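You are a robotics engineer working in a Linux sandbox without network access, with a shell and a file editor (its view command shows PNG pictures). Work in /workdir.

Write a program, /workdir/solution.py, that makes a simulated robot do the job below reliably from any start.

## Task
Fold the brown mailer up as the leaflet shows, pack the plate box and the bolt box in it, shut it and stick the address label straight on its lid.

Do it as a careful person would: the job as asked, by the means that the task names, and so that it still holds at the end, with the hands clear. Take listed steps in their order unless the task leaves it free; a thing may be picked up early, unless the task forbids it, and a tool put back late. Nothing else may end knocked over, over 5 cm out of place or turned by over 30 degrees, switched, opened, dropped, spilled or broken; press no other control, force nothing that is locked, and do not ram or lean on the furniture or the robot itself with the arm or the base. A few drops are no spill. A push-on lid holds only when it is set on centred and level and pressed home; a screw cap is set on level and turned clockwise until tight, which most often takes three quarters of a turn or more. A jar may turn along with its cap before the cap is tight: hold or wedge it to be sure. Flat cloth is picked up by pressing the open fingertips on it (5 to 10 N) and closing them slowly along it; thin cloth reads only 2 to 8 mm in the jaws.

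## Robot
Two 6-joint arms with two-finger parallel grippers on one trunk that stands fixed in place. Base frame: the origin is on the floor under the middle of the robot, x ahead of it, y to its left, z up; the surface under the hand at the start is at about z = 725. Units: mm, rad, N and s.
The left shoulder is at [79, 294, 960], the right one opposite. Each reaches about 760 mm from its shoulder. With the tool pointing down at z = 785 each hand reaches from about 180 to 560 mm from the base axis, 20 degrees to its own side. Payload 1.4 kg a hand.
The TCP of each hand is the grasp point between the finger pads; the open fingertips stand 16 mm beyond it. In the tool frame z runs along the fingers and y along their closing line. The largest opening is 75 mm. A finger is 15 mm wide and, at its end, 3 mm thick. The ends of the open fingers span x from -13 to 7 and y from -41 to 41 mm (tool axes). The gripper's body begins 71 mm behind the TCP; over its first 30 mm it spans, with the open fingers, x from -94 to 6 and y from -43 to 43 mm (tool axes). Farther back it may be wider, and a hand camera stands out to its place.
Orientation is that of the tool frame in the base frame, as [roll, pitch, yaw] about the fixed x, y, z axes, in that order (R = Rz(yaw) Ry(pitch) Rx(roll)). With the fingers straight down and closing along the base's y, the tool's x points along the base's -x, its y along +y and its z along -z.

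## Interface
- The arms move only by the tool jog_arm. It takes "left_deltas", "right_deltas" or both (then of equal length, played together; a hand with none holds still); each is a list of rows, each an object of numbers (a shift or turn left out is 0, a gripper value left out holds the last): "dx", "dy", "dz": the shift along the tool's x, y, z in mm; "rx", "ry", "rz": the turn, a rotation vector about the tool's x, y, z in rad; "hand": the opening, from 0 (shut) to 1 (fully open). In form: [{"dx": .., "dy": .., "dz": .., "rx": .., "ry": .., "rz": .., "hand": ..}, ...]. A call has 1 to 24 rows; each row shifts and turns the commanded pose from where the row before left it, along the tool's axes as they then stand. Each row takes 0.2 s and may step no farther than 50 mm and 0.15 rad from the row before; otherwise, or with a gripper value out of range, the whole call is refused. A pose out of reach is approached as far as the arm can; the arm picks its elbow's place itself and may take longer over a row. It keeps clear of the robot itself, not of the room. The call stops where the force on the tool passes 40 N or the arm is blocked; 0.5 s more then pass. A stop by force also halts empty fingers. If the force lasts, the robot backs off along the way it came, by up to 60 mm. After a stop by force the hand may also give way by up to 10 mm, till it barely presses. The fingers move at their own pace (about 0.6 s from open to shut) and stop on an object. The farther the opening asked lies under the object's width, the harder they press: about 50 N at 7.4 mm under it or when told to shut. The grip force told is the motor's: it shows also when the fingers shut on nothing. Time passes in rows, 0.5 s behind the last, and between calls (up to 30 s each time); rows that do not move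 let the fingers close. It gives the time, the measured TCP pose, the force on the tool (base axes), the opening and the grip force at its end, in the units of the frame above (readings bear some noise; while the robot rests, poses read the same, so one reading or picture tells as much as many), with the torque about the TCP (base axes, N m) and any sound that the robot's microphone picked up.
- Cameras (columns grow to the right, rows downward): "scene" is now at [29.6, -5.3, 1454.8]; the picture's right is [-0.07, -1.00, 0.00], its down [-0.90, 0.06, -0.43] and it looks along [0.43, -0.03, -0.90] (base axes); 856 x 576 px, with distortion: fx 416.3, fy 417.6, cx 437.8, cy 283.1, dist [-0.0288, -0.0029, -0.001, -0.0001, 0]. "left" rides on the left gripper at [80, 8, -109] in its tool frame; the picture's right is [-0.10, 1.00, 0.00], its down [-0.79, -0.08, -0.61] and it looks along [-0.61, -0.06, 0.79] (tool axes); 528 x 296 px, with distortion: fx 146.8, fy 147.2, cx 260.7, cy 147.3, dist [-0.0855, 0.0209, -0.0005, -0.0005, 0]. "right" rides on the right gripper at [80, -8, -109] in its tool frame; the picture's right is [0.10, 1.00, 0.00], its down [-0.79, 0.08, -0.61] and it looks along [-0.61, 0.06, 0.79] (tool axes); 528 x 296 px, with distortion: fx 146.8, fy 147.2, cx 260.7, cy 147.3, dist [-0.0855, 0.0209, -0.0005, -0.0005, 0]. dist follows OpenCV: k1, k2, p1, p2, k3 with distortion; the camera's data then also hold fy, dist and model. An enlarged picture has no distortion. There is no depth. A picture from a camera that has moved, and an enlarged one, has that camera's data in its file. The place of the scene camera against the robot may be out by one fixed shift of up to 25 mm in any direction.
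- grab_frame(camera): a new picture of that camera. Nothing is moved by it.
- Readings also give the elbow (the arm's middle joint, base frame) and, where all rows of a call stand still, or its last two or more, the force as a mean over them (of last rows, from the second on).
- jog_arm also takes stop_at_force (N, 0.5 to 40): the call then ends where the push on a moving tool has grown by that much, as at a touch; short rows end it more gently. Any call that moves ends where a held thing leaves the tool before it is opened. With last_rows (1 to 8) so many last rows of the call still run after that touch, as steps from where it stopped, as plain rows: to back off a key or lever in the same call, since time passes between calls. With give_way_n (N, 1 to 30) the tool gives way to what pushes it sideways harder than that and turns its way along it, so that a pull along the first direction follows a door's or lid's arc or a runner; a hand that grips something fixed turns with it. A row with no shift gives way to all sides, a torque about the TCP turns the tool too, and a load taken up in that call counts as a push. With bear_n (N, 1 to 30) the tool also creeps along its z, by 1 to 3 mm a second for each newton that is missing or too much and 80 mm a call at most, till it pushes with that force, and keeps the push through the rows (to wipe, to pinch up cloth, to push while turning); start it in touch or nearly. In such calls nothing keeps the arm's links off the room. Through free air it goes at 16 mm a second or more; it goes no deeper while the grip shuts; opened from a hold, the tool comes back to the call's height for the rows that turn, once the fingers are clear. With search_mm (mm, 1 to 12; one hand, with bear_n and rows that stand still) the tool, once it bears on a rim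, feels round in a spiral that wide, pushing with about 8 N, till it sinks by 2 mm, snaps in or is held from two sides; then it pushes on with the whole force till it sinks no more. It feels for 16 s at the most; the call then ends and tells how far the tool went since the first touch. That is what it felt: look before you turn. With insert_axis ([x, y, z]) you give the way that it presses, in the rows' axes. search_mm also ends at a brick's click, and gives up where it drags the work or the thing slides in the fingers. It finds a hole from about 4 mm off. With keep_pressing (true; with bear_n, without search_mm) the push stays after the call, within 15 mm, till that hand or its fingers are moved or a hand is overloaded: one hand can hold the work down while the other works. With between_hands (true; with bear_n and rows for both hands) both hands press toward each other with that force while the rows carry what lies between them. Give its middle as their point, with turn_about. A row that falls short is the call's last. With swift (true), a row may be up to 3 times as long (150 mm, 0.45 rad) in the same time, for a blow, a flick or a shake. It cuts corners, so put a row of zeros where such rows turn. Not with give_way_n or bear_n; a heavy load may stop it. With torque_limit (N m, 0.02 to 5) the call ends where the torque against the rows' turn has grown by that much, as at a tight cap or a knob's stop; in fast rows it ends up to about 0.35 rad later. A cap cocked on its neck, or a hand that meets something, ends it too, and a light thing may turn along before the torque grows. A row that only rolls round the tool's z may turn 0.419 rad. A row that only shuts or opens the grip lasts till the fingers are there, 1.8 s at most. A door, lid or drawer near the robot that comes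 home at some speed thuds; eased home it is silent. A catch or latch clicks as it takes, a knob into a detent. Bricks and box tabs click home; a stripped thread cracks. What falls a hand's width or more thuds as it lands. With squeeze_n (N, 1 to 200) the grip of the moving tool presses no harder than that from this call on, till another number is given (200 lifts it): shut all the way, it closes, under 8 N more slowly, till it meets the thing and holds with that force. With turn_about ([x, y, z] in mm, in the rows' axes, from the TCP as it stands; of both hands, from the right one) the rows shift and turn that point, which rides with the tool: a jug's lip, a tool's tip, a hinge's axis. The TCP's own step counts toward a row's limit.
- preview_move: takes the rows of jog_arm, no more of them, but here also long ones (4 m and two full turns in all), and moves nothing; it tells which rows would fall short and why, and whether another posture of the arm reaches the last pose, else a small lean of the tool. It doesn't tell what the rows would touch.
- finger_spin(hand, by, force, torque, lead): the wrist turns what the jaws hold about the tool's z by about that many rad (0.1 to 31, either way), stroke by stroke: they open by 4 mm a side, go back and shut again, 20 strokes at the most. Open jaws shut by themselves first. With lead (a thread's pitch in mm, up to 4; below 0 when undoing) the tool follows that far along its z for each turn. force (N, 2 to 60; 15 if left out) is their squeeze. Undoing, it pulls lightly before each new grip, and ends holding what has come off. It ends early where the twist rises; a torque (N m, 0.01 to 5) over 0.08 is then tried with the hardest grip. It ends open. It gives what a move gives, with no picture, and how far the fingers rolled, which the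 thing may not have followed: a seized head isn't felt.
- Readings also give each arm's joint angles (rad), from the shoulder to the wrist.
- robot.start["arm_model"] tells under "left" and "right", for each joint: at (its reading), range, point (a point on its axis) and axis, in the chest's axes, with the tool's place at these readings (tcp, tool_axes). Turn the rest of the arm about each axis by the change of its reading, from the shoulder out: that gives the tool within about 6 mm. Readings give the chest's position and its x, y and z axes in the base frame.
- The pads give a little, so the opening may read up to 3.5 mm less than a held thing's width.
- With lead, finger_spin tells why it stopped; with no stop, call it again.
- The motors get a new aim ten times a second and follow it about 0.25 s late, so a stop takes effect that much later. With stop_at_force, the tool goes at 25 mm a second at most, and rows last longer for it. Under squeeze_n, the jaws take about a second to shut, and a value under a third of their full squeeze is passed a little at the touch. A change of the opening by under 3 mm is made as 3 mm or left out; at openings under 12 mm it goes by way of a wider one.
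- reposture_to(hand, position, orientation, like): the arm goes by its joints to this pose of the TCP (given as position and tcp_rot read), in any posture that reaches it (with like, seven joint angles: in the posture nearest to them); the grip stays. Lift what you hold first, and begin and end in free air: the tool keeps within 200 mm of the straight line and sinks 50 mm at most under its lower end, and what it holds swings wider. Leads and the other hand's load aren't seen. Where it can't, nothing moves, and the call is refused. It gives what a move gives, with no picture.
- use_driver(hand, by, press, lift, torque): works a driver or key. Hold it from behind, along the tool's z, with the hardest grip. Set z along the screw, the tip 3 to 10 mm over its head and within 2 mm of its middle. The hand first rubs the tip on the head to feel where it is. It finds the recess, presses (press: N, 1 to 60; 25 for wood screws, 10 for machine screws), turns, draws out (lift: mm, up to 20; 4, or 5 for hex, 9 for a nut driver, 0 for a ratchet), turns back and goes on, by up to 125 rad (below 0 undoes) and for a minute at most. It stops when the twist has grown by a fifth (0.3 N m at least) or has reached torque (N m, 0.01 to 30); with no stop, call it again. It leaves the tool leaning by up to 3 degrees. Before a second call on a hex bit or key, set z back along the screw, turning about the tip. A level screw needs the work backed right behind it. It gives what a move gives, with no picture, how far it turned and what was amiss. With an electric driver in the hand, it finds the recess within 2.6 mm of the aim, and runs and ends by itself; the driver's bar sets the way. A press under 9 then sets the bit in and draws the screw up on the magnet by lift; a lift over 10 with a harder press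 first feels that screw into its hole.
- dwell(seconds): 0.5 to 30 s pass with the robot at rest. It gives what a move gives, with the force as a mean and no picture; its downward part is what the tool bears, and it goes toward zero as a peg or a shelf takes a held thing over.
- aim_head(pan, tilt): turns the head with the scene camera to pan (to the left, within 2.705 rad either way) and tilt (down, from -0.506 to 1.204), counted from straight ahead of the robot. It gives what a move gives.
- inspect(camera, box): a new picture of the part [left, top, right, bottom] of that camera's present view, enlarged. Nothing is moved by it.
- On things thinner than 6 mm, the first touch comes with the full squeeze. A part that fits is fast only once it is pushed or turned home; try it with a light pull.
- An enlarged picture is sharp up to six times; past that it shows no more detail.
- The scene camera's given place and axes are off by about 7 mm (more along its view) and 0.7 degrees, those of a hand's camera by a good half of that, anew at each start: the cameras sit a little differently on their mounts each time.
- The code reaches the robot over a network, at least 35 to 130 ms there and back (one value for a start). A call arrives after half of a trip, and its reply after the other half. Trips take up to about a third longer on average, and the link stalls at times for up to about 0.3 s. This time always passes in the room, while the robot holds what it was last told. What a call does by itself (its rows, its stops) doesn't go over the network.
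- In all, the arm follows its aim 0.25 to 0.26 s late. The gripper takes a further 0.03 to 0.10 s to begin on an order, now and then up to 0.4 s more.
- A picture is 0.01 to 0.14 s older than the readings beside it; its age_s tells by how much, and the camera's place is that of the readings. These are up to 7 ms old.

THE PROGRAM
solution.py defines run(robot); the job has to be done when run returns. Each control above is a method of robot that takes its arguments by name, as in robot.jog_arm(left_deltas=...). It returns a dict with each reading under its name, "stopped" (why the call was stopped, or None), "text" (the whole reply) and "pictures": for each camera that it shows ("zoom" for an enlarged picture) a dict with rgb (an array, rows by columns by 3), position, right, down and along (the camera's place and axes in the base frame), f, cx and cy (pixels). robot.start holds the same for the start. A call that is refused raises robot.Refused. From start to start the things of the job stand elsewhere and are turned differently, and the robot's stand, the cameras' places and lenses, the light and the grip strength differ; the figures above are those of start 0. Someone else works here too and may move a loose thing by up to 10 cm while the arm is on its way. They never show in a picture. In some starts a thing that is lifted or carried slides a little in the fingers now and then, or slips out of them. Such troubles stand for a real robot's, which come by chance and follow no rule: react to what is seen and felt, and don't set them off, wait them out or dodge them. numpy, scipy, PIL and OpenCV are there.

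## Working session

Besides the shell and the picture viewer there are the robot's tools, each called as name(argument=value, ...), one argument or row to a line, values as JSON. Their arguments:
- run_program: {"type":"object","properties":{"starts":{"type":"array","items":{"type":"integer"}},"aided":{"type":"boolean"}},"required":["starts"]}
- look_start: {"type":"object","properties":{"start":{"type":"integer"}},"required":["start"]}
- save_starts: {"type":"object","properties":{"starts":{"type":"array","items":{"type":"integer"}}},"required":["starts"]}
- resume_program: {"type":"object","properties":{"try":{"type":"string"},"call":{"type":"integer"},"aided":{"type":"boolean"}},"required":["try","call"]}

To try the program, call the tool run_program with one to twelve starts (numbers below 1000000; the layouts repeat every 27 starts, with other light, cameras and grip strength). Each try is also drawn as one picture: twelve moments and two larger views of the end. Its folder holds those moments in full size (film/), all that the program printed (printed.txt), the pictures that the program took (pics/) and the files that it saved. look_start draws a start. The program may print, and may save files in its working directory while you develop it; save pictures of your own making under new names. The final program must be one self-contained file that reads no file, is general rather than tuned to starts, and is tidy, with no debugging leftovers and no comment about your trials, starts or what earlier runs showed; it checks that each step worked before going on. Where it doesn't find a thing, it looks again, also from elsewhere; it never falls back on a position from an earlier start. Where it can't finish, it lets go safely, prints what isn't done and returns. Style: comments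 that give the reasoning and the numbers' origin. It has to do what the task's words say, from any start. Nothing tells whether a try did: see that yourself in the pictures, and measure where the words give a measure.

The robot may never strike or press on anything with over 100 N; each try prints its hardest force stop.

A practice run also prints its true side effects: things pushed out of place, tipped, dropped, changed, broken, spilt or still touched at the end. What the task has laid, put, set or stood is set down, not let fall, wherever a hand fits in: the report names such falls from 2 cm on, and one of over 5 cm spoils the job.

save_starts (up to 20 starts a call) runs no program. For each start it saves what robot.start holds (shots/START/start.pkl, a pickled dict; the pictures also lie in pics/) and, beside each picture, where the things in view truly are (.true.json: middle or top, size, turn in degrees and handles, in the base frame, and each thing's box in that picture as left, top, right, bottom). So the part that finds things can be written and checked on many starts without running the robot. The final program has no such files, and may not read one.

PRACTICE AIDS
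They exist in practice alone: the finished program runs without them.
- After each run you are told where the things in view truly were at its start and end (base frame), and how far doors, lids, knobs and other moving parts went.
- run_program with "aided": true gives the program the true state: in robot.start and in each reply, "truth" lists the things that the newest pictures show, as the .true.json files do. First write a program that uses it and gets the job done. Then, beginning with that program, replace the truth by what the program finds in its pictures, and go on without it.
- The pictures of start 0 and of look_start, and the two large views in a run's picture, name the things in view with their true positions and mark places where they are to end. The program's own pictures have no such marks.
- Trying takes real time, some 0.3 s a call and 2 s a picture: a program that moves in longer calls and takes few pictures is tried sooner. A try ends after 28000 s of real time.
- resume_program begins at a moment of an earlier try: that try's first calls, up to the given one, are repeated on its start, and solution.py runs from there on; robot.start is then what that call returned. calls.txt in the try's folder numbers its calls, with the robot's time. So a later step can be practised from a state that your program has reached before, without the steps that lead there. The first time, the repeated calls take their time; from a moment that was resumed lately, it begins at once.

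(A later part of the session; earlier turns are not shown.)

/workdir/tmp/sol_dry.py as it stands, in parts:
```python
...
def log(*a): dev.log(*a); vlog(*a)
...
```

```bash
cd /workdir; ./S 126 | cut -c1-900; grep -h "STOP" runs/126_start*/verbose.txt | cut -c1-200
```

```text
126_start2 | R:760s front wall stand ; R:908s front wall stand ; R:1055s front wall stand ; R:1202s front wall stand ; B@1202s:stopped in row 4 (right hand): the force on the tool passed  ; R:1276s front wall stand ; CRASH GiveUp('the front wall does not stand') run:2891 persist:2547 fold_walls:2592 ensure:2532 ; SNAP 13 1422s crash: Linner=10 | [534.0, 28.0, 727.0] yaw -57 tilt 0 | plate [-338 55 8] -58.0 t0 | bolt [-359 248 7] -41.0 t0 | addre [ 101 -314 73] -60.0 t0 ; END real 1956s cpu 61s sim 1422s calls 740
126_start3 | B@1387s:stopped in row 3 (right hand): the force on the tool passed  ; R:1470s left side wall locked ; R:1508s left wing is in the wa ; B@1536s:the finger is held back ; R:1569s left side wall locked ; R:1598s back wall has sunk ; R:1642s left wing is in the wa ; B@1670s:the finger is held back ; R:1704s left side wall locked ; R:1732s back wall has sunk ; B@1786s:the finger is held back ; R:1820s left side wall locked ; R:1847s back wall has sunk ; R:1892s left wing is in the wa ; B@1920s:the finger is held back ; CRASH GiveUp('the left side wall is not locked') run:2891 persist:2547 <lambda>:2890 fold_side:2615 ensure:2532 ; SNAP 29 1954s crash: Ltop=21 Rinner=17 front=79 | [393.0, -76.0, 726.0] yaw -96 tilt 0 | plate [-428 -96 9] -72.0 t0 | bolt [-287 123 8] -67.0 t0 | addre [327 -45 74] -18.0 t0 ; END real 2725s cpu 182s sim 1954s calls 962
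126_start4 | B@1793s:stopped in row 2 (right hand): the force on the tool passed  ; SNAP 26 2452s done: Lwing=89 back=91 front=89 lid=91 tuck=89 | [461.0, 108.0, 726.0] yaw -67 tilt 0 | addre [ 4 -16 62] -3.0 t2 ; END real 3811s cpu 273s sim 2452s calls 1228
126_start5 | B@1462s:stopped in row 16 (left hand): the arm was blocked; the comm ; B@1587s:a pose is out of reach ; CRASH GiveUp('the mailer is not to be seen') run:2891 persist:2547 pack_boxes:2620 ensure:2535 <lambda>:2620 pack:2263 arrange:1658 review:2524 ; SNAP 17 1671s crash: Linner=72 Louter=53 Ltop=46 Lwing=-4 back=90 front=89 lid=32 | [294.0, 267.0, 813.0] yaw -131 tilt 123 | plate [-176 -55 -78] -76.0 t0 | bolt [-315 22 -79] -48.0 t0 | addre [378 362 -13] 26.0 t0 ; END real 2596s cpu 170s sim 1671s calls 901
126_start6 | B@110s:stopped in row 5 (right hand): the force on the tool passed  ; B@110s:stopped in row 5 (right hand): the force on the tool passed  ; B@465s:stopped in row 3 (left hand): the force on the tool passed i ; R:795s front wall stand ; B@1468s:the side wall is not between the fingers ; R:1579s left side wall locked ; R:1646s left wing is in the wa ; R:1672s left wing is in the wa ; R:1690s left wing is in the wa ; CRASH GiveUp('the left wing is in the way') run:2891 persist:2547 <lambda>:2890 fold_side:2615 ensure:2535 attempt:2610 ensure:2532 ; SNAP 17 1708s crash: Rinner=16 Rwing=3 back=57 front=74 | [451.0, 34.0, 727.0] yaw -83 tilt 0 | plate [-400 -50 8] -38.0 t0 | bolt [-340 89 7] -29.0 t0 | addre [ 294 -174 73] 13.0 t0 ; END real 2321s cpu 143s sim 1708s calls 887
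126_start7 | B@1243s:stopped in row 4 (left hand): the arm was blocked; the comma ; R:1302s right side wall locked ; B@1302s:the finger is held back ; R:1342s right side wall locked ; B@1342s:the finger is held back ; R:1383s right side wall locked ; B@1383s:the finger is held back ; B@1383s:stopped in row 2 (left hand): the force on the tool passed i ; R:1442s right side wall locked ; B@1442s:the finger is held back ; CRASH GiveUp('the right side wall is not locked') run:2891 persist:2547 <lambda>:2890 fold_side:2615 ensure:2532 ; SNAP 18 1484s crash: Lwing=11 back=88 front=88 | [423.0, 105.0, 726.0] yaw -91 tilt 0 | plate [-308 67 9] 73.0 t0 | bolt [-477 23 8] -79.0 t0 | addre [374 156 74] 31.0 t0 ; END real 2183s cpu 123s sim 1484s calls 749
126_start12 | B@267s:stopped in row 1 (left hand): the force on the tool passed i ; R:430s front wall stand ; B@1094s:stopped in row 2 (right hand): the force on the tool passed  ; R:1382s left wing folded in ; B@1382s:a pose is out of reach ; B@1382s:a pose is out of reach ; B@1382s:a pose is out of reach ; B@1382s:a pose is out of reach ; B@1382s:a pose is out of reach ; B@1382s:a pose is out of reach ; B@1382s:a pose is out of reach ; B@1382s:a pose is out of reach ; B@1382s:a pose is out of reach ; B@1382s:a pose is out of reach ; B@1382s:a pose is out of reach ; B@1382s:a pose is out of reach ; B@1382s:a pose is out of reach ; B@1382s:a pose is out of reach ; B@1382s:a pose is out of reach ; B@1382s:there is no room ; R:1713s left wing folded in ; B@1713s:a pose is out of reach ; B@1713s:a pose is out of reach ; B@1713s:a pose is out of reach ; B@1713s:a pose is out of reach ; B@171
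126_start13 | B@:a pose is out of reach ; B@:a pose is out of reach ; B@:a pose is out of reach ; CRASH GiveUp('a pose is out of reach') run:2891 persist:2552 ; SNAP 0 391s crash: | [486.0, 255.0, 727.0] yaw -89 tilt 0 | plate [-347 -181 8] -9.0 t0 | bolt [-318 38 7] 31.0 t0 | addre [441 -71 73] 36.0 t0 ; END real 345s cpu 21s sim 391s calls 243
126_start18 | B@1573s:the mailer has been moved ; R:1630s plate box packed ; SNAP 27 2134s done: Lwing=89 Rinner=97 Rtop=82 Rwing=89 front=89 lid=91 | [443.0, 35.0, 726.0] yaw -72 tilt 0 | addre [ 6 -8 63] -2.0 t2 ; END real 3294s cpu 221s sim 2134s calls 1075
126_start21 | B@:a pose is out of reach ; B@433s:stopped in row 5 (left hand): the force on the tool passed i ; R:501s front wall stand ; B@1236s:stopped in row 16 (left hand): the arm was blocked; the comm ; CRASH GiveUp('the mailer is not to be seen') run:2891 persist:2547 <lambda>:2890 fold_side:2615 ensure:2541 review:2524 ; SNAP 21 1365s crash: Linner=101 Ltop=78 Lwing=11 back=89 front=89 | [293.0, 371.0, 805.0] yaw -91 tilt 88 | plate [-47 29 -70] 84.0 t0 | bolt [-111 231 -71] 52.0 t0 | addre [613 207 -5] -36.0 t0 ; END real 1958s cpu 142s sim 1365s calls 715
126_start23 | B@113s:stopped in row 3 (right hand): the force on the tool passed  ; B@388s:stopped in row 5 (right hand): the force on the tool passed  ; R:492s front wall stand ; B@1214s:the mailer has been moved ; R:1268s plate box packed ; SNAP 28 1791s done: Lwing=89 Rwing=89 front=89 tuck=89 | [432.0, -7.0, 726.0] yaw -70 tilt 0 | addre [ 2 -8 63] -2.0 t2 ; END real 2882s cpu 202s sim 1791s calls 899
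126_start25 | B@1261s:stopped in row 4 (left hand): the force on the tool passed i ; B@1528s:the mailer has been moved ; R:1591s plate box packed ; R:1788s left wing folded in ; B@1788s:a pose is out of reach ; B@1788s:a pose is out of reach ; B@1788s:a pose is out of reach ; B@1788s:a pose is out of reach ; B@1788s:a pose is out of reach ; B@1788s:a pose is out of reach ; B@1788s:a pose is out of reach ; B@1788s:a pose is out of reach ; B@1788s:a pose is out of reach ; B@1788s:a pose is out of reach ; B@1788s:a pose is out of reach ; B@1788s:a pose is out of reach ; B@1788s:a pose is out of reach ; B@1788s:a pose is out of reach ; B@1788s:a pose is out of reach ; B@1788s:there is no room ; R:2162s left wing folded in ; B@2162s:a pose is out of reach ; B@2162s:a pose is out of reach ; B@2162s:a pose is out of reach ; B@2162s:a pose is out of reach ; B@2162s:a pose is out of reach ; B@216
 STOP l F[-1 -0 0] T[-0 0 0] q[30 38 0 114 6 60 -28] m1.02 r F[-3 -1 0] T[0 0 0] q[19 77 0 41 62 68 87] m0.18 {}
 STOP l F[-1 1 -0] T[-1 -0 0] q[ 7 30 0 149 -50 96 3] m0.46 r F[2 0 -0] T[0 -0 0] q[58 61 0 72 27 142 45] m0.62 {'squeeze_n': 200}
 STOP l F[0 1 1] T[-0 -0 -0] q[36 42 0 109 -6 78 -20] m1.14 r F[4 1 -0] T[0 0 1] q[16 82 0 39 54 54 101] m0.14 {'squeeze_n': 200}
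 STOP l F[-1 0 1] T[-0 -0 0] q[28 32 0 130 -10 72 -31] m0.79 r F[-4 -2 1] T[1 0 -0] q[25 80 0 41 57 53 86] m0.16 {'squeeze_n': 200}
 STOP l F[1 1 2] T[-6 2 -2] q[25 35 0 134 -33 114 18] m0.72 r F[-1 1 -0] T[0 0 0] q[39 54 0 78 36 80 -56] m0.91 {'squeeze_n': 32}
 STOP l F[1 3 -2] T[-6 -1 -4] q[ 4 33 0 143 -44 91 -1] m0.56 r F[-2 -5 6] T[11 2 8] q[57 55 0 83 14 136 51] m0.73 {'squeeze_n': 32}
 STOP l F[2 2 -6] T[10 3 5] q[-18 5 0 111 50 103 -13] m0.44 r F[-3 -3 4] T[0 0 0] q[61 48 0 85 -16 117 57] m0.76 {}
 STOP l F[-0 0 0] T[-0 0 -0] q[21 39 0 110 28 90 26] m0.98 r F[0 0 0] T[0 -0 -0] q[24 50 0 93 8 81 -18] m1.19 {}
 STOP l F[-1 1 3] T[1 -1 0] q[23 24 0 144 -16 66 -41] m0.53 r F[0 -0 0] T[0 -0 0] q[29 73 0 50 53 69 103] m0.26 {'squeeze_n': 200}
 STOP l F[0 1 2] T[-4 2 -1] q[17 30 0 145 -43 105 5] m0.52 r F[1 1 0] T[0 -0 0] q[43 65 0 57 51 81 -46] m0.63 {'squeeze_n': 24}
 STOP l F[-3 1 7] T[-9 7 -2] q[24 34 0 142 -43 121 -1] m0.58 r F[0 1 0] T[-0 0 0] q[43 65 0 57 51 81 -46] m0.64 {'squeeze_n': 24}
 STOP l F[1 3 0] T[-2 1 0] q[14 28 0 142 -40 100 4] m0.58 r F[-3 -4 3] T[8 -2 4] q[50 50 0 93 6 133 38] m0.79 {'squeeze_n': 24}
 STOP l F[0 2 2] T[-5 -0 -2] q[41 33 0 122 -19 109 28] m0.93 r F[-0 -0 3] T[0 0 -0] q[20 33 0 122 14 69 -61] m0.93 {}
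 STOP l F[3 1 0] T[-2 4 -0] q[-10 30 0 154 -52 92 -0] m0.37 r F[-0 -2 2] T[6 -1 3] q[59 67 0 58 16 128 30] m0.72 {'squeeze_n': 24}
 STOP l F[0 -1 3] T[-1 4 1] q[-11 30 0 154 -52 92 -0] m0.37 r F[0 2 0] T[0 0 0] q[59 73 0 48 26 129 28] m0.38 {'squeeze_n': 200}
 STOP l F[1 -1 0] T[-4 1 0] q[34 33 0 133 -20 131 37] m0.74 r F[-1 0 1] T[1 0 -0] q[21 57 0 82 35 61 96] m0.39 {'squeeze_n': 32}
 STOP l F[-0 2 3] T[-8 -0 -2] q[35 36 0 126 -13 133 41] m0.79 r F[1 -0 -0] T[0 1 1] q[20 57 0 82 34 63 96] m0.39 {'squeeze_n': 32}
 STOP l F[-2 2 6] T[-11 -0 -6] q[35 37 0 122 -10 133 41] m0.80 r F[3 0 2] T[-1 1 2] q[20 57 0 82 33 63 96] m0.39 {'squeeze_n': 32}
 STOP l F[-0 1 3] T[-6 -1 -2] q[35 39 0 120 -9 132 42] m0.80 r F[1 0 2] T[-2 2 1] q[20 57 0 82 32 63 96] m0.39 {'squeeze_n': 32}
 STOP l F[-1 1 2] T[-7 -0 -1] q[34 37 0 125 -15 130 39] m0.83 r F[0 -0 -0] T[0 -0 -0] q[19 57 0 82 32 63 96] m0.39 {'squeeze_n': 32}
 STOP l F[-0 1 2] T[-6 0 -2] q[35 38 0 123 -12 131 41] m0.81 r F[0 -1 -0] T[0 -0 0] q[19 57 0 82 32 63 96] m0.39 {'squeeze_n': 32}
 STOP l F[0 1 3] T[-7 -0 -2] q[36 39 0 120 -9 133 42] m0.79 r F[-0 0 0] T[0 -0 0] q[19 57 0 81 31 63 95] m0.39 {'squeeze_n': 32}
 STOP l F[1 2 -2] T[-0 -1 0] q[ 5 33 0 140 -39 97 4] m0.62 r F[-0 -1 5] T[3 3 3] q[51 55 0 85 1 125 39] m0.93 {'squeeze_n': 32}
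 STOP l F[1 5 -1] T[-5 4 -3] q[ 4 33 0 139 -38 97 4] m0.62 r F[-2 -4 3] T[11 -2 8] q[51 58 0 79 6 125 38] m0.92 {'squeeze_n': 32}
 STOP l F[2 -1 -8] T[15 0 4] q[-18 5 0 111 49 99 -10] m0.51 r F[-4 -2 7] T[-3 5 -1] q[57 49 0 84 -21 104 47] m1.07 {}
 STOP l F[0 1 -0] T[-0 -1 0] q[19 56 0 75 31 83 -19] m0.99 r F[1 2 2] T[-0 -0 0] q[34 44 0 101 33 87 -54] m0.96 {}
 STOP l F[1 -1 1] T[0 0 0] q[31 57 0 76 17 105 33] m1.07 r F[1 1 0] T[0 -0 0] q[40 32 0 125 21 86 -48] m0.74 {}
 STOP l F[-0 -0 1] T[0 -1 0] q[25 34 0 123 -7 65 -25] m0.91 r F[-1 0 0] T[0 0 0] q[21 69 0 57 45 65 110] m0.14 {}
 STOP l F[0 -1 1] T[-1 0 0] q[16 31 0 146 -50 103 13] m0.50 r F[1 0 0] T[1 -0 0] q[48 43 0 104 -4 123 40] m0.95 {}
 STOP l F[-0 0 -0] T[-0 -0 0] q[16 28 0 144 -37 99 13] m0.55 r F[1 -0 -1] T[-0 0 -0] q[41 17 0 129 -25 101 49] m0.79 {'squeeze_n': 200}
```

```bash
cd /workdir && cat > tmp/trials.py <<'EOF'
import json,glob,collections,numpy as np
T=[]
for d in sorted(glob.glob('runs/126_start*')):
    t=[json.loads(l.split('TRIAL',1)[1]) for l in open(d+'/log.txt') if 'TRIAL' in l]
    for x in t: x['s']=d.split('start')[1]; x['ok']=x['angle']>8; x['close']=tuple(x['close'])
    T+=t
for k in ('s','hand','frac','shift','close','pull','rows','push'):
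    g=collections.defaultdict(list)
    for x in T: g[x[k]].append(x['ok'])
    print(k, *[f"{v}:{sum(o)}/{len(o)}" for v,o in sorted(g.items())])
for a,b in (('close','pull'),('close','shift'),('frac','pull')):
    g=collections.defaultdict(list)
    for x in T: g[x[a],x[b]].append(x['ok'])
    print(a,b, *[f"{v}:{sum(o)}/{len(o)}" for v,o in sorted(g.items())])
g=collections.defaultdict(list)
for x in T: g[x['k']//6].append(x['ok'])
print('k',*[f"{v}:{sum(o)}/{len(o)}" for v,o in sorted(g.items())])
g=collections.defaultdict(list)
for x in T: g[int(x['seat'][1]//3*3)].append(x['ok'])
print('seatF',*[f"{v}:{sum(o)}/{len(o)}" for v,o in sorted(g.items())])
EOF
python3 tmp/trials.py
```

```text
s 12:6/9 18:19/22 2:0/22 21:0/1 23:0/1 25:14/22 3:4/22 4:16/22 5:15/22 6:7/20 7:22/22
hand left:74/141 right:29/44
frac 0.3:28/62 0.55:33/60 0.8:42/63
shift -2.5:38/66 0:32/61 2.5:33/58
close (-2.5, 0):30/48 (0.5, 0):22/55 (0.5, 1):27/40 (3.6, 1):24/42
pull 0:25/72 5:41/63 9:37/50
rows 2:56/100 8:47/85
push 16:46/94 20:57/91
close pull ((-2.5, 0), 0):6/15 ((-2.5, 0), 5):12/19 ((-2.5, 0), 9):12/14 ((0.5, 0), 0):7/28 ((0.5, 0), 5):9/16 ((0.5, 0), 9):6/11 ((0.5, 1), 0):8/16 ((0.5, 1), 5):12/16 ((0.5, 1), 9):7/8 ((3.6, 1), 0):4/13 ((3.6, 1), 5):8/12 ((3.6, 1), 9):12/17
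close shift ((-2.5, 0), -2.5):15/22 ((-2.5, 0), 0):10/17 ((-2.5, 0), 2.5):5/9 ((0.5, 0), -2.5):10/20 ((0.5, 0), 0):5/17 ((0.5, 0), 2.5):7/18 ((0.5, 1), -2.5):6/14 ((0.5, 1), 0):10/13 ((0.5, 1), 2.5):11/13 ((3.6, 1), -2.5):7/10 ((3.6, 1), 0):7/14 ((3.6, 1), 2.5):10/18
frac pull (0.3, 0):8/25 (0.3, 5):12/25 (0.3, 9):8/12 (0.55, 0):8/24 (0.55, 5):15/20 (0.55, 9):10/16 (0.8, 0):9/23 (0.8, 5):14/18 (0.8, 9):19/22
k 0:27/56 1:27/51 2:30/48 3:19/30
seatF 0:2/11 3:18/47 6:19/49 9:33/46 12:23/24 15:6/6 18:2/2
```

```bash
cd /workdir && cat >> tmp/trials.py <<'EOF'
print()
for s in ('2','3','6'):
    print(s, *[f"{x['pull']}/{x['close'][0]}/{x['shift']}:{x['seat'][0]:.0f}/{x['seat'][1]:.0f}>{x['end'][0]:.0f}/{x['end'][1]:.0f}={x['angle']:.0f}" for x in T if x['s']==s and x['pull']>0])
EOF
python3 tmp/trials.py | tail -3; X='holder|approach|search|reset|look' W=130 ./V 126_start2 '^== 760' 17 | tail -14; grep -h "arranged" runs/126_start2/verbose.txt | tail -2
```

```text
2 5/0.5/2.5:64/5>62/0=1 9/0.5/-2.5:64/9>61/0=1 5/3.6/-2.5:67/4>62/0=1 5/3.6/0:66/4>61/0=1 5/0.5/2.5:63/2>62/0=1 9/0.5/0:64/6>62/0=0 9/-2.5/-2.5:62/13>58/0=1 9/3.6/2.5:66/5>61/0=1 5/-2.5/0:60/6>58/0=0 5/0.5/-2.5:64/8>58/0=1 5/3.6/0:66/3>61/0=1
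3 5/-2.5/2.5:60/6>58/0=0 5/-2.5/2.5:60/4>58/0=0 5/-2.5/2.5:60/4>58/0=0 9/0.5/2.5:63/4>62/0=0 9/3.6/2.5:66/4>62/0=0 9/0.5/2.5:64/5>61/7=13 5/3.6/0:66/3>61/0=0 9/-2.5/0:61/9>60/6=13 9/0.5/-2.5:64/11>58/0=0 5/-2.5/0:60/5>59/0=0 9/3.6/-2.5:67/8>65/10=14
6 5/-2.5/-2.5:62/11>61/9=13 9/3.6/0:67/6>61/0=0 5/0.5/0:65/12>62/10=14 5/0.5/-2.5:64/7>62/0=0 5/0.5/-2.5:64/9>61/10=14 9/3.6/0:66/5>61/0=0 5/0.5/-2.5:63/5>61/0=0 9/0.5/2.5:64/6>62/0=1 9/0.5/0:64/8>61/0=0 5/0.5/0:64/6>61/10=14 9/-2.5/-2.5:62/13>62/14=14 5/0.5/-2.5:64/8>62/0=0 9/-2.5/0:61/9>61/8=13 5/-2.5/0:61/6>59/0=0 5/0.5/-2.5:64/8>59/0=0 9/0.5/-2.5:63/5>62/1=12
774 hold r[-0 -1 17] 
780 pry l e[2 -4 5] F[-0 0 0] w75/0 r[-1 -1 16] 
783 pry l e[-1 -8 0] F[0 1 10] w75/0 r[-0 -1 16] 
785 pry l e[-5 -4 -4] F[-0 2 18] w75/0 r[-0 -3 17] 
786 pry l e[0 -0 -0] F[-1 1 19] w75/0 r[0 -1 15] 
788 pry l e[-0 4 1] F[2 -2 17] w65/11 r[-1 -1 17] 
790 pry l e[2 6 0] F[-1 -6 19] w58/0 r[-0 -0 17] 
793 pry l e[5 -2 3] F[1 1 10] w75/0 r[-0 -1 17] 
795 let_go l e[2 -2 -1] F[1 0 0] w75/0 r[-1 -3 18] 
796 pry l e[4 -4 5] F[-0 1 1] w75/0 r[-0 -3 17] 
799 pry l e[-0 -8 0] F[0 1 9] w75/0 r[-0 -1 16] 
801 pry l e[-5 -5 -4] F[0 3 19] w74/0 r[-0 -1 16] 
802 pry l e[0 -0 0] F[-1 3 19] w74/0 r[-1 -1 16] 
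804 pry l e[-2 7 1] F[0 -1 18] w63/4 r[0 -1 17] 
 arranged [530 29] -56 worth [ 21 -309]
 arranged [535 30] -56 worth [ 20 -320]
```

```bash
cd /workdir && for s in 2 3 4 5 6 7 12 21 23 25; do grep -v "travel\|STOP\|BLOCKED" runs/126_start$s/verbose.txt | grep -B1 -E "force on the tool passed|arm was blocked" | grep -v "^--" | sed -E 's/\(the readings.*//; s/; the commanded.*//; s/stopped in row/STOP/; s/the force on the tool passed its limit at//; s/\|.*//' | paste - - | sed "s/^/$s: /" | cut -c1-175; done
```

```text
2: 1245s pry:1834 l e[-0 0 -0] F[1 -1 20] w75/0 r e[2 -2 -1] F[-1 -2 16] w62/0 	1246s STOP 4 (right hand):  40 N 
3: 1441s roll_side:2006 l e[8 -4 6] F[-1 -4 6] w37/2 r e[1 0 -1] F[-1 1 19] w62/0 	1443s STOP 3 (right hand):  40 N 
4: 1843s latch_side:2046 l e[2 5 -0] F[2 4 15] w9/36 r e[-2 -1 -2] F[1 -4 22] w21/20 	1845s STOP 4 (right hand): the arm was blocked
4: 1861s latch_side:2046 l e[-0 -0 -0] F[-1 3 0] w9/36 r e[-8 -1 -7] F[5 -4 20] w13/29 	1862s STOP 2 (right hand):  55 N 
5: 1236s latch_side:2046 l e[-3 -1 0] F[-2 -2 25] w9/31 r e[3 0 -3] F[1 1 18] w62/0 	1238s STOP 4 (left hand): the arm was blocked
5: 1252s latch_side:2046 l e[13 1 -3] F[-4 -3 18] w10/33 r e[2 1 -1] F[0 0 1] w62/0 	1254s STOP 4 (left hand): the arm was blocked
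5: 1270s STOP 12 (left hand): the arm was blocked	1285s STOP 13 (left hand): the arm was blocked
5: 1322s latch_side:2046 l e[20 2 0] F[-5 -5 21] w9/36 r e[-0 -4 -0] F[0 0 1] w62/0 	1324s the right forearm leant on something, up to 8 N STOP 4 (left hand): the arm was bloc
5: 1340s STOP 15 (left hand): the arm was blocked	1355s heard: click, click STOP 15 (left hand): the arm was blocked
5: 1518s latch_side:2046 l e[5 2 -2] F[1 -2 17] w9/48 r e[-3 -1 -1] F[0 -0 24] w20/29 	1520s STOP 4 (right hand): the arm was blocked
5: 1536s heard: click, click STOP 17 (right hand): the arm was blocked	1554s let_go:1585 l e[-13 -18 -25] F[ 5 3 -13] w10/54 
5: 1558s STOP 16 (left hand): the arm was blocked	
6: 148s draw:1776 l e[4 -3 -4] F[4 -2 11] w0/36 r e[6 -6 -3] F[1 -6 12] w0/36 	149s STOP 5 (right hand):  40 N 
6: 205s draw:1776 l e[17 8 -1] F[6 5 13] w0/40 r e[ 4 -11 -2] F[1 -7 10] w0/41 	206s STOP 5 (right hand):  40 N 
6: 765s trial:2872 l e[-1 7 2] F[1 -5 14] w61/5 r e[5 3 -2] F[0 2 14] w62/0 	766s STOP 3 (left hand):  40 N 
7: 1269s roll_side:2006 l e[4 3 1] F[0 1 16] w9/52 r e[7 -8 -8] F[2 -0 1] w38/0 	1272s STOP 4 (left hand): the arm was blocked
7: 1412s recover:2497 l e[1 -5 -5] F[-1 -1 13] w9/37 r e[3 0 -3] F[-2 1 -3] w75/0 	1413s STOP 2 (left hand):  45 N 
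12: TRIAL {"k": 8, "frac": 0.8, "shift": -2.5, "close": [3.6, 1], "pull": 9, "rows": 2, "push": 16, "hand": "left", "seat": [68.2, 12.7], "end": [63.5, 9.3], "angle": 14.3}	40
12: 1138s latch_side:2046 l e[4 2 0] F[1 1 14] w9/29 r e[-9 0 -3] F[-0 -1 21] w21/21 	1139s STOP 2 (right hand):  54 N 
21: 471s trial:2871 l e[-1 -2 -1] F[1 2 15] w75/0 r e[1 -1 -2] F[1 2 16] w62/0 	472s STOP 5 (left hand):  40 N 
21: 1120s latch_side:2046 l e[-3 -0 -0] F[-4 -4 29] w10/27 r e[-1 -1 -2] F[-1 1 20] w62/0 	1122s STOP 5 (left hand): the arm was blocked
21: 1292s latch_side:2046 l e[3 0 -1] F[2 0 12] w9/40 r e[-3 -1 -0] F[1 -2 24] w20/29 	1294s STOP 4 (right hand): the arm was blocked
21: 1314s let_go:1585 l e[-13 -13 -21] F[ 4 1 -12] w11/51 	1318s STOP 16 (left hand): the arm was blocked
23: 235s draw:1776 l e[2 1 -2] F[3 -4 14] w0/43 r e[1 1 -4] F[4 6 11] w0/46 	236s STOP 3 (right hand):  40 N 
23: 461s trial:2871 l e[0 -0 -0] F[0 -0 18] w75/0 r e[2 -1 -2] F[0 -1 16] w62/0 	463s STOP 5 (right hand):  40 N 
25: 1311s latch_side:2046 l e[ 0 -10 -2] F[-1 -4 28] w9/20 r e[0 -0 -1] F[0 1 20] w62/0 	1313s STOP 5 (left hand): the arm was blocked
25: 1331s latch_side:2046 l e[11 -6 -2] F[-0 -8 34] w21/28 r e[0 -0 -0] F[-1 1 0] w62/0 	1333s heard: click, click STOP 4 (left hand):  40 N 
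25: 1485s latch_side:2046 l e[-0 -6 -5] F[1 4 11] w9/34 r e[-1 -0 -1] F[3 -4 22] w20/21 	1487s STOP 4 (right hand): the arm was blocked
```

```bash
cd /workdir && ls && wc -l src/*.py && cat src/c_rig.py
```

```text
L
S
V
__pycache__
build.sh
core.py
dev.py
devlayer.py
dry.py
dryall.sh
drysum.py
exp.py
last.sh
lay.py
maps.py
old
pics
prysum.py
runs
shots
solution.py
src
start0
sub.py
t1.py
t10.py
t11.py
t12.py
t13.py
t14.py
t15.py
t16.py
t17.py
t18.py
t19.py
t2.py
t20.py
t21.py
t22.py
t23.py
t24.py
t3.py
t4.py
t5.py
t6.py
t7.py
t8.py
t9.py
tmp
vis.py
whole.py
wholex.py
why.py
   280 src/a_base.py
   106 src/b_mailer.py
   167 src/c_rig.py
   319 src/d_see.py
   136 src/e_things.py
    52 src/f_label.py
   239 src/g_moves.py
   230 src/m_job.py
   277 src/n_place.py
   280 src/o_fold.py
   212 src/p_pack.py
    55 src/q_shut.py
   129 src/r_label.py
   163 src/s_steps.py
    14 src/z_run.py
  2659 total


# ---------------------------------------------------------------- moving the hands

class Rig:
    """Both arms. The robot takes relative rows only, so the commanded poses are kept here."""

    def __init__(self, robot):
        self.robot, self.reading = robot, robot.start
        chest = np.array(robot.start["chest position"], float)
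        self.arms = {h: Arm(robot.start["arm_model"][h], chest) for h in HANDS}
        self.commanded = {h: self.read(h) for h in HANDS}
        self.mounts = {h: (robot.start["pictures"][h]["position"] - self.read(h)[0]) @ self.read(h)[1] for h in HANDS}
        self.aims = {h: self.here(h) for h in HANDS}
        self.clicks, self.adrift = 0, set()

    def read(self, hand):
        return (np.array(self.reading[hand + "_position"], float),
                Rotation.from_euler("xyz", self.reading[hand + "_tcp_rot"]).as_matrix())

    def pose(self, hand):
        return self.arms[hand].true(*self.read(hand))

    def camera_error(self, hand, read, errors=None):
        """The rigid motion (R, t) from where the hand's camera is said to be to where it is."""
        arm = self.arms[hand]
        errors = arm.errors if errors is None else errors
        p, R = arm.true(*read, errors)
        Q = R @ turn(np.radians(errors[12:])) @ read[1].T
        return Q, p + R @ (self.mounts[hand] + errors[9:12]) - Q @ (read[0] + read[1] @ self.mounts[hand])

    def tip(self, hand, at=TIP):
        p, R = self.pose(hand)
        return p + R @ at

    def here(self, hand, at=TIP):
        return Aim(self.tip(hand, at), self.pose(hand)[1], at=at)

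    def force(self, hand):
        """The force on the tool."""
        return np.array(self.reading[hand + "_ft_force"], float)

    def opening(self, hand):
        return self.reading[hand + "_gripper_width"]

    def squeeze(self, hand):
        return self.reading[hand + "_gripper_force"]

    def call(self, control, **arguments):
        try:
            self.reading = getattr(self.robot, control)(**arguments)
        except self.robot.Refused as reason:
            self.aims = {h: self.here(h) for h in HANDS}
            raise Blocked(reason) from None
        self.clicks += self.reading["text"].count("click")

    def rows(self, goals, step, swing):
        """Cuts the way through `goals` ({hand: (position, attitude, opening)}) into rows.
        Each comes with the commanded poses that it leads to."""
        now, rows = dict(self.commanded), []
        for goal in goals:
            start = dict(now)
            turns = {h: rotvec(start[h][1].T @ goal[h][1]) for h in goal}
            count = int(np.ceil(max(1, *(max(np.linalg.norm(goal[h][0] - start[h][0]) / step,
                                             np.linalg.norm(turns[h]) / swing) - 1e-6 for h in goal))))
            for share in np.arange(1, count + 1) / count:
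                row = {}
                for h, (end, _, opening) in goal.items():
                    p, R = start[h][0] + (end - start[h][0]) * share, start[h][1] @ turn(turns[h] * share)
                    delta = np.r_[now[h][1].T @ (p - now[h][0]), rotvec(now[h][1].T @ R)]
                    row[h] = dict(zip(("dx", "dy", "dz", "rx", "ry", "rz"), map(float, delta)))
                    if opening is not None:
                        row[h]["hand"] = float(np.clip(opening / OPEN, 0, 1))
                    now[h] = p, R
                rows.append((row, dict(now)))
        return rows

    def go(self, paths, step=30.0, swing=0.13, **options):
        """Plays {hand: aim or list of aims} together, `step` mm and `swing` rad a row at the most."""
        paths = {h: path if isinstance(path, list) else [path] for h, path in paths.items()}
        aims = [{h: path[min(i, len(path) - 1)] for h, path in paths.items()} for i in range(max(map(len, paths.values())))]
        rows = self.rows([{h: (*self.arms[h].command(a), a.opening) for h, a in both.items()} for both in aims], step, swing)
        while rows:
            self.call("jog_arm", **{h + "_deltas": [row[h] for row, _ in rows[:24]] for h in rows[0][0]}, **options)
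            stopped, short = self.reading["stopped"], re.search(r"out of reach.*?row (\d+)", self.reading["text"])
            if not stopped and not short:
                self.commanded, rows = rows[:24][-1][1], rows[24:]
                continue
            # A stop changes the commands of both hands, and so does a row that falls short.
            self.reckon()
            if not stopped or "held thing left" not in stopped:
                self.aims = {h: self.here(h) for h in HANDS}
                raise Blocked(stopped or "a pose is out of reach")
            # Card that springs out from between the fingers is no reason to stop.
            rest = rows[int(re.search(r"row (\d+)", stopped)[1]) - 1:]
            rows = self.rows([{h: (*poses[h], OPEN * row[h]["hand"] if "hand" in row.get(h, ()) else None) for h in HANDS}
                              for row, poses in rest], step, swing)
        self.aims.update(aims[-1])

    def reckon(self):
        """Works out the hands' commands, roughly: the load that is read stems from how far each joint trails
        them. A newton of noise makes 6 mm, so several readings are taken."""
        loads = []
        for seconds in [1.5] + [0.5] * 9:
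            self.wait(seconds)
            loads.append([(self.force(hand), self.reading[hand + "_wrist_torque"]) for hand in HANDS])
        for hand, (force, torque) in zip(HANDS, np.mean(loads, 0)):
            arm, (p, R) = self.arms[hand], self.read(hand)
            q = arm.solve(p, R, False)[0]
            p0, R0, pts, axs = arm.chain(q)
            torques = np.cross(axs, p0 - pts) @ force / 1000 + axs @ torque
            p1, R1 = arm.chain(q - torques / arm.STIFFNESS / 1.06)[:2]
            self.commanded[hand] = p + p1 - p0, R1 @ R0.T @ R
        self.adrift = set(HANDS)

    def reset(self, hand):
        """Gives a hand in free air its present pose as its command, which is then known exactly again."""
        pose = self.read(hand)
        self.call("reposture_to", hand=hand, position=self.reading[hand + "_position"],
                  orientation=self.reading[hand + "_tcp_rot"], like=self.reading[hand + "_joint angles"])
        self.commanded[hand] = pose
        self.adrift.discard(hand)

    def settle(self, hand, aim):
        """Goes to an aim in free air and makes up for sag and friction. Gives a function that does so for
        other aims nearby."""
        shift, spin = np.zeros(3), np.zeros(3)
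        mend = lambda a: Aim(a.point + shift, turn(spin) @ a.R, a.opening, a.force, a.at)
        for _ in range(4):
            self.go({hand: mend(aim)}, step=15)
            miss, twist = aim.point - self.tip(hand, aim.at), rotvec(aim.R @ self.pose(hand)[1].T)
            if np.linalg.norm(miss) < 1.2 and np.linalg.norm(twist) < 0.012:
                break
            shift, spin = np.clip(shift + 0.8 * miss, -15, 15), np.clip(spin + 0.8 * twist, -0.08, 0.08)
        return mend

    def wait(self, seconds):
        self.call("dwell", seconds=seconds)

    def touch(self, hand, aim):
        """Lowers the tool point from where it is onto the surface at `aim`; gives the height read there."""
        self.go({hand: [aim.moved(12 * UP), aim.moved(-2 * UP), aim.moved(-4 * UP, force=-3 * UP)]}, step=7)
        return self.tip(hand, aim.at)[2]

    def press(self, hand, aim, force):
        """Stands the hand on `aim` with a downward force. The arm is stiff that way, so the full force is
        fed forward from the pose read in a light touch, not from the pose aimed at."""
        self.go({hand: [aim.moved(6 * UP), aim, aim.moved(0, force=-9 * UP)]}, step=8)
        self.go({hand: self.here(hand, aim.at).moved(0, aim.opening, -force * UP)}, step=6)

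    def balls(self, hand, aim=None, opening=None):
        aim = aim or self.aims[hand]
        return arm_balls(self.arms[hand], aim.tcp, aim.R, self.opening(hand) if opening is None else opening)

    def margin(self, hand, p, R):
        """How far poses are from the arm's limits (rad). The robot refuses poses with any part of the
        hand within 170 mm of the trunk's middle plane; 100 mm from there count as one radian."""
        balls = hand_balls(OPEN)
        ahead = (p[..., None, 0] + R[..., 0, :] @ balls[:, :3].T - balls[:, 3]).min(-1)
        return np.minimum(self.arms[hand].solve(p, R)[1], (ahead - 160) / 100)

    def glide(self, hand, start, end):
        """Waypoints from one aim to another with all joints turning evenly, which keeps off their limits."""
        arm = self.arms[hand]
        a, b = arm.solve(start.tcp, start.R)[0], arm.solve(end.tcp, end.R)[0]
        poses = [arm.place(q) for q in np.linspace(a, b, int(max(np.abs(b - a).max() / 0.1, np.linalg.norm(end.tcp - start.tcp) / 25)) + 2)[1:-1]]
        return [Aim(p + R @ TIP, R, end.opening) for p, R in poses] + [end]
```

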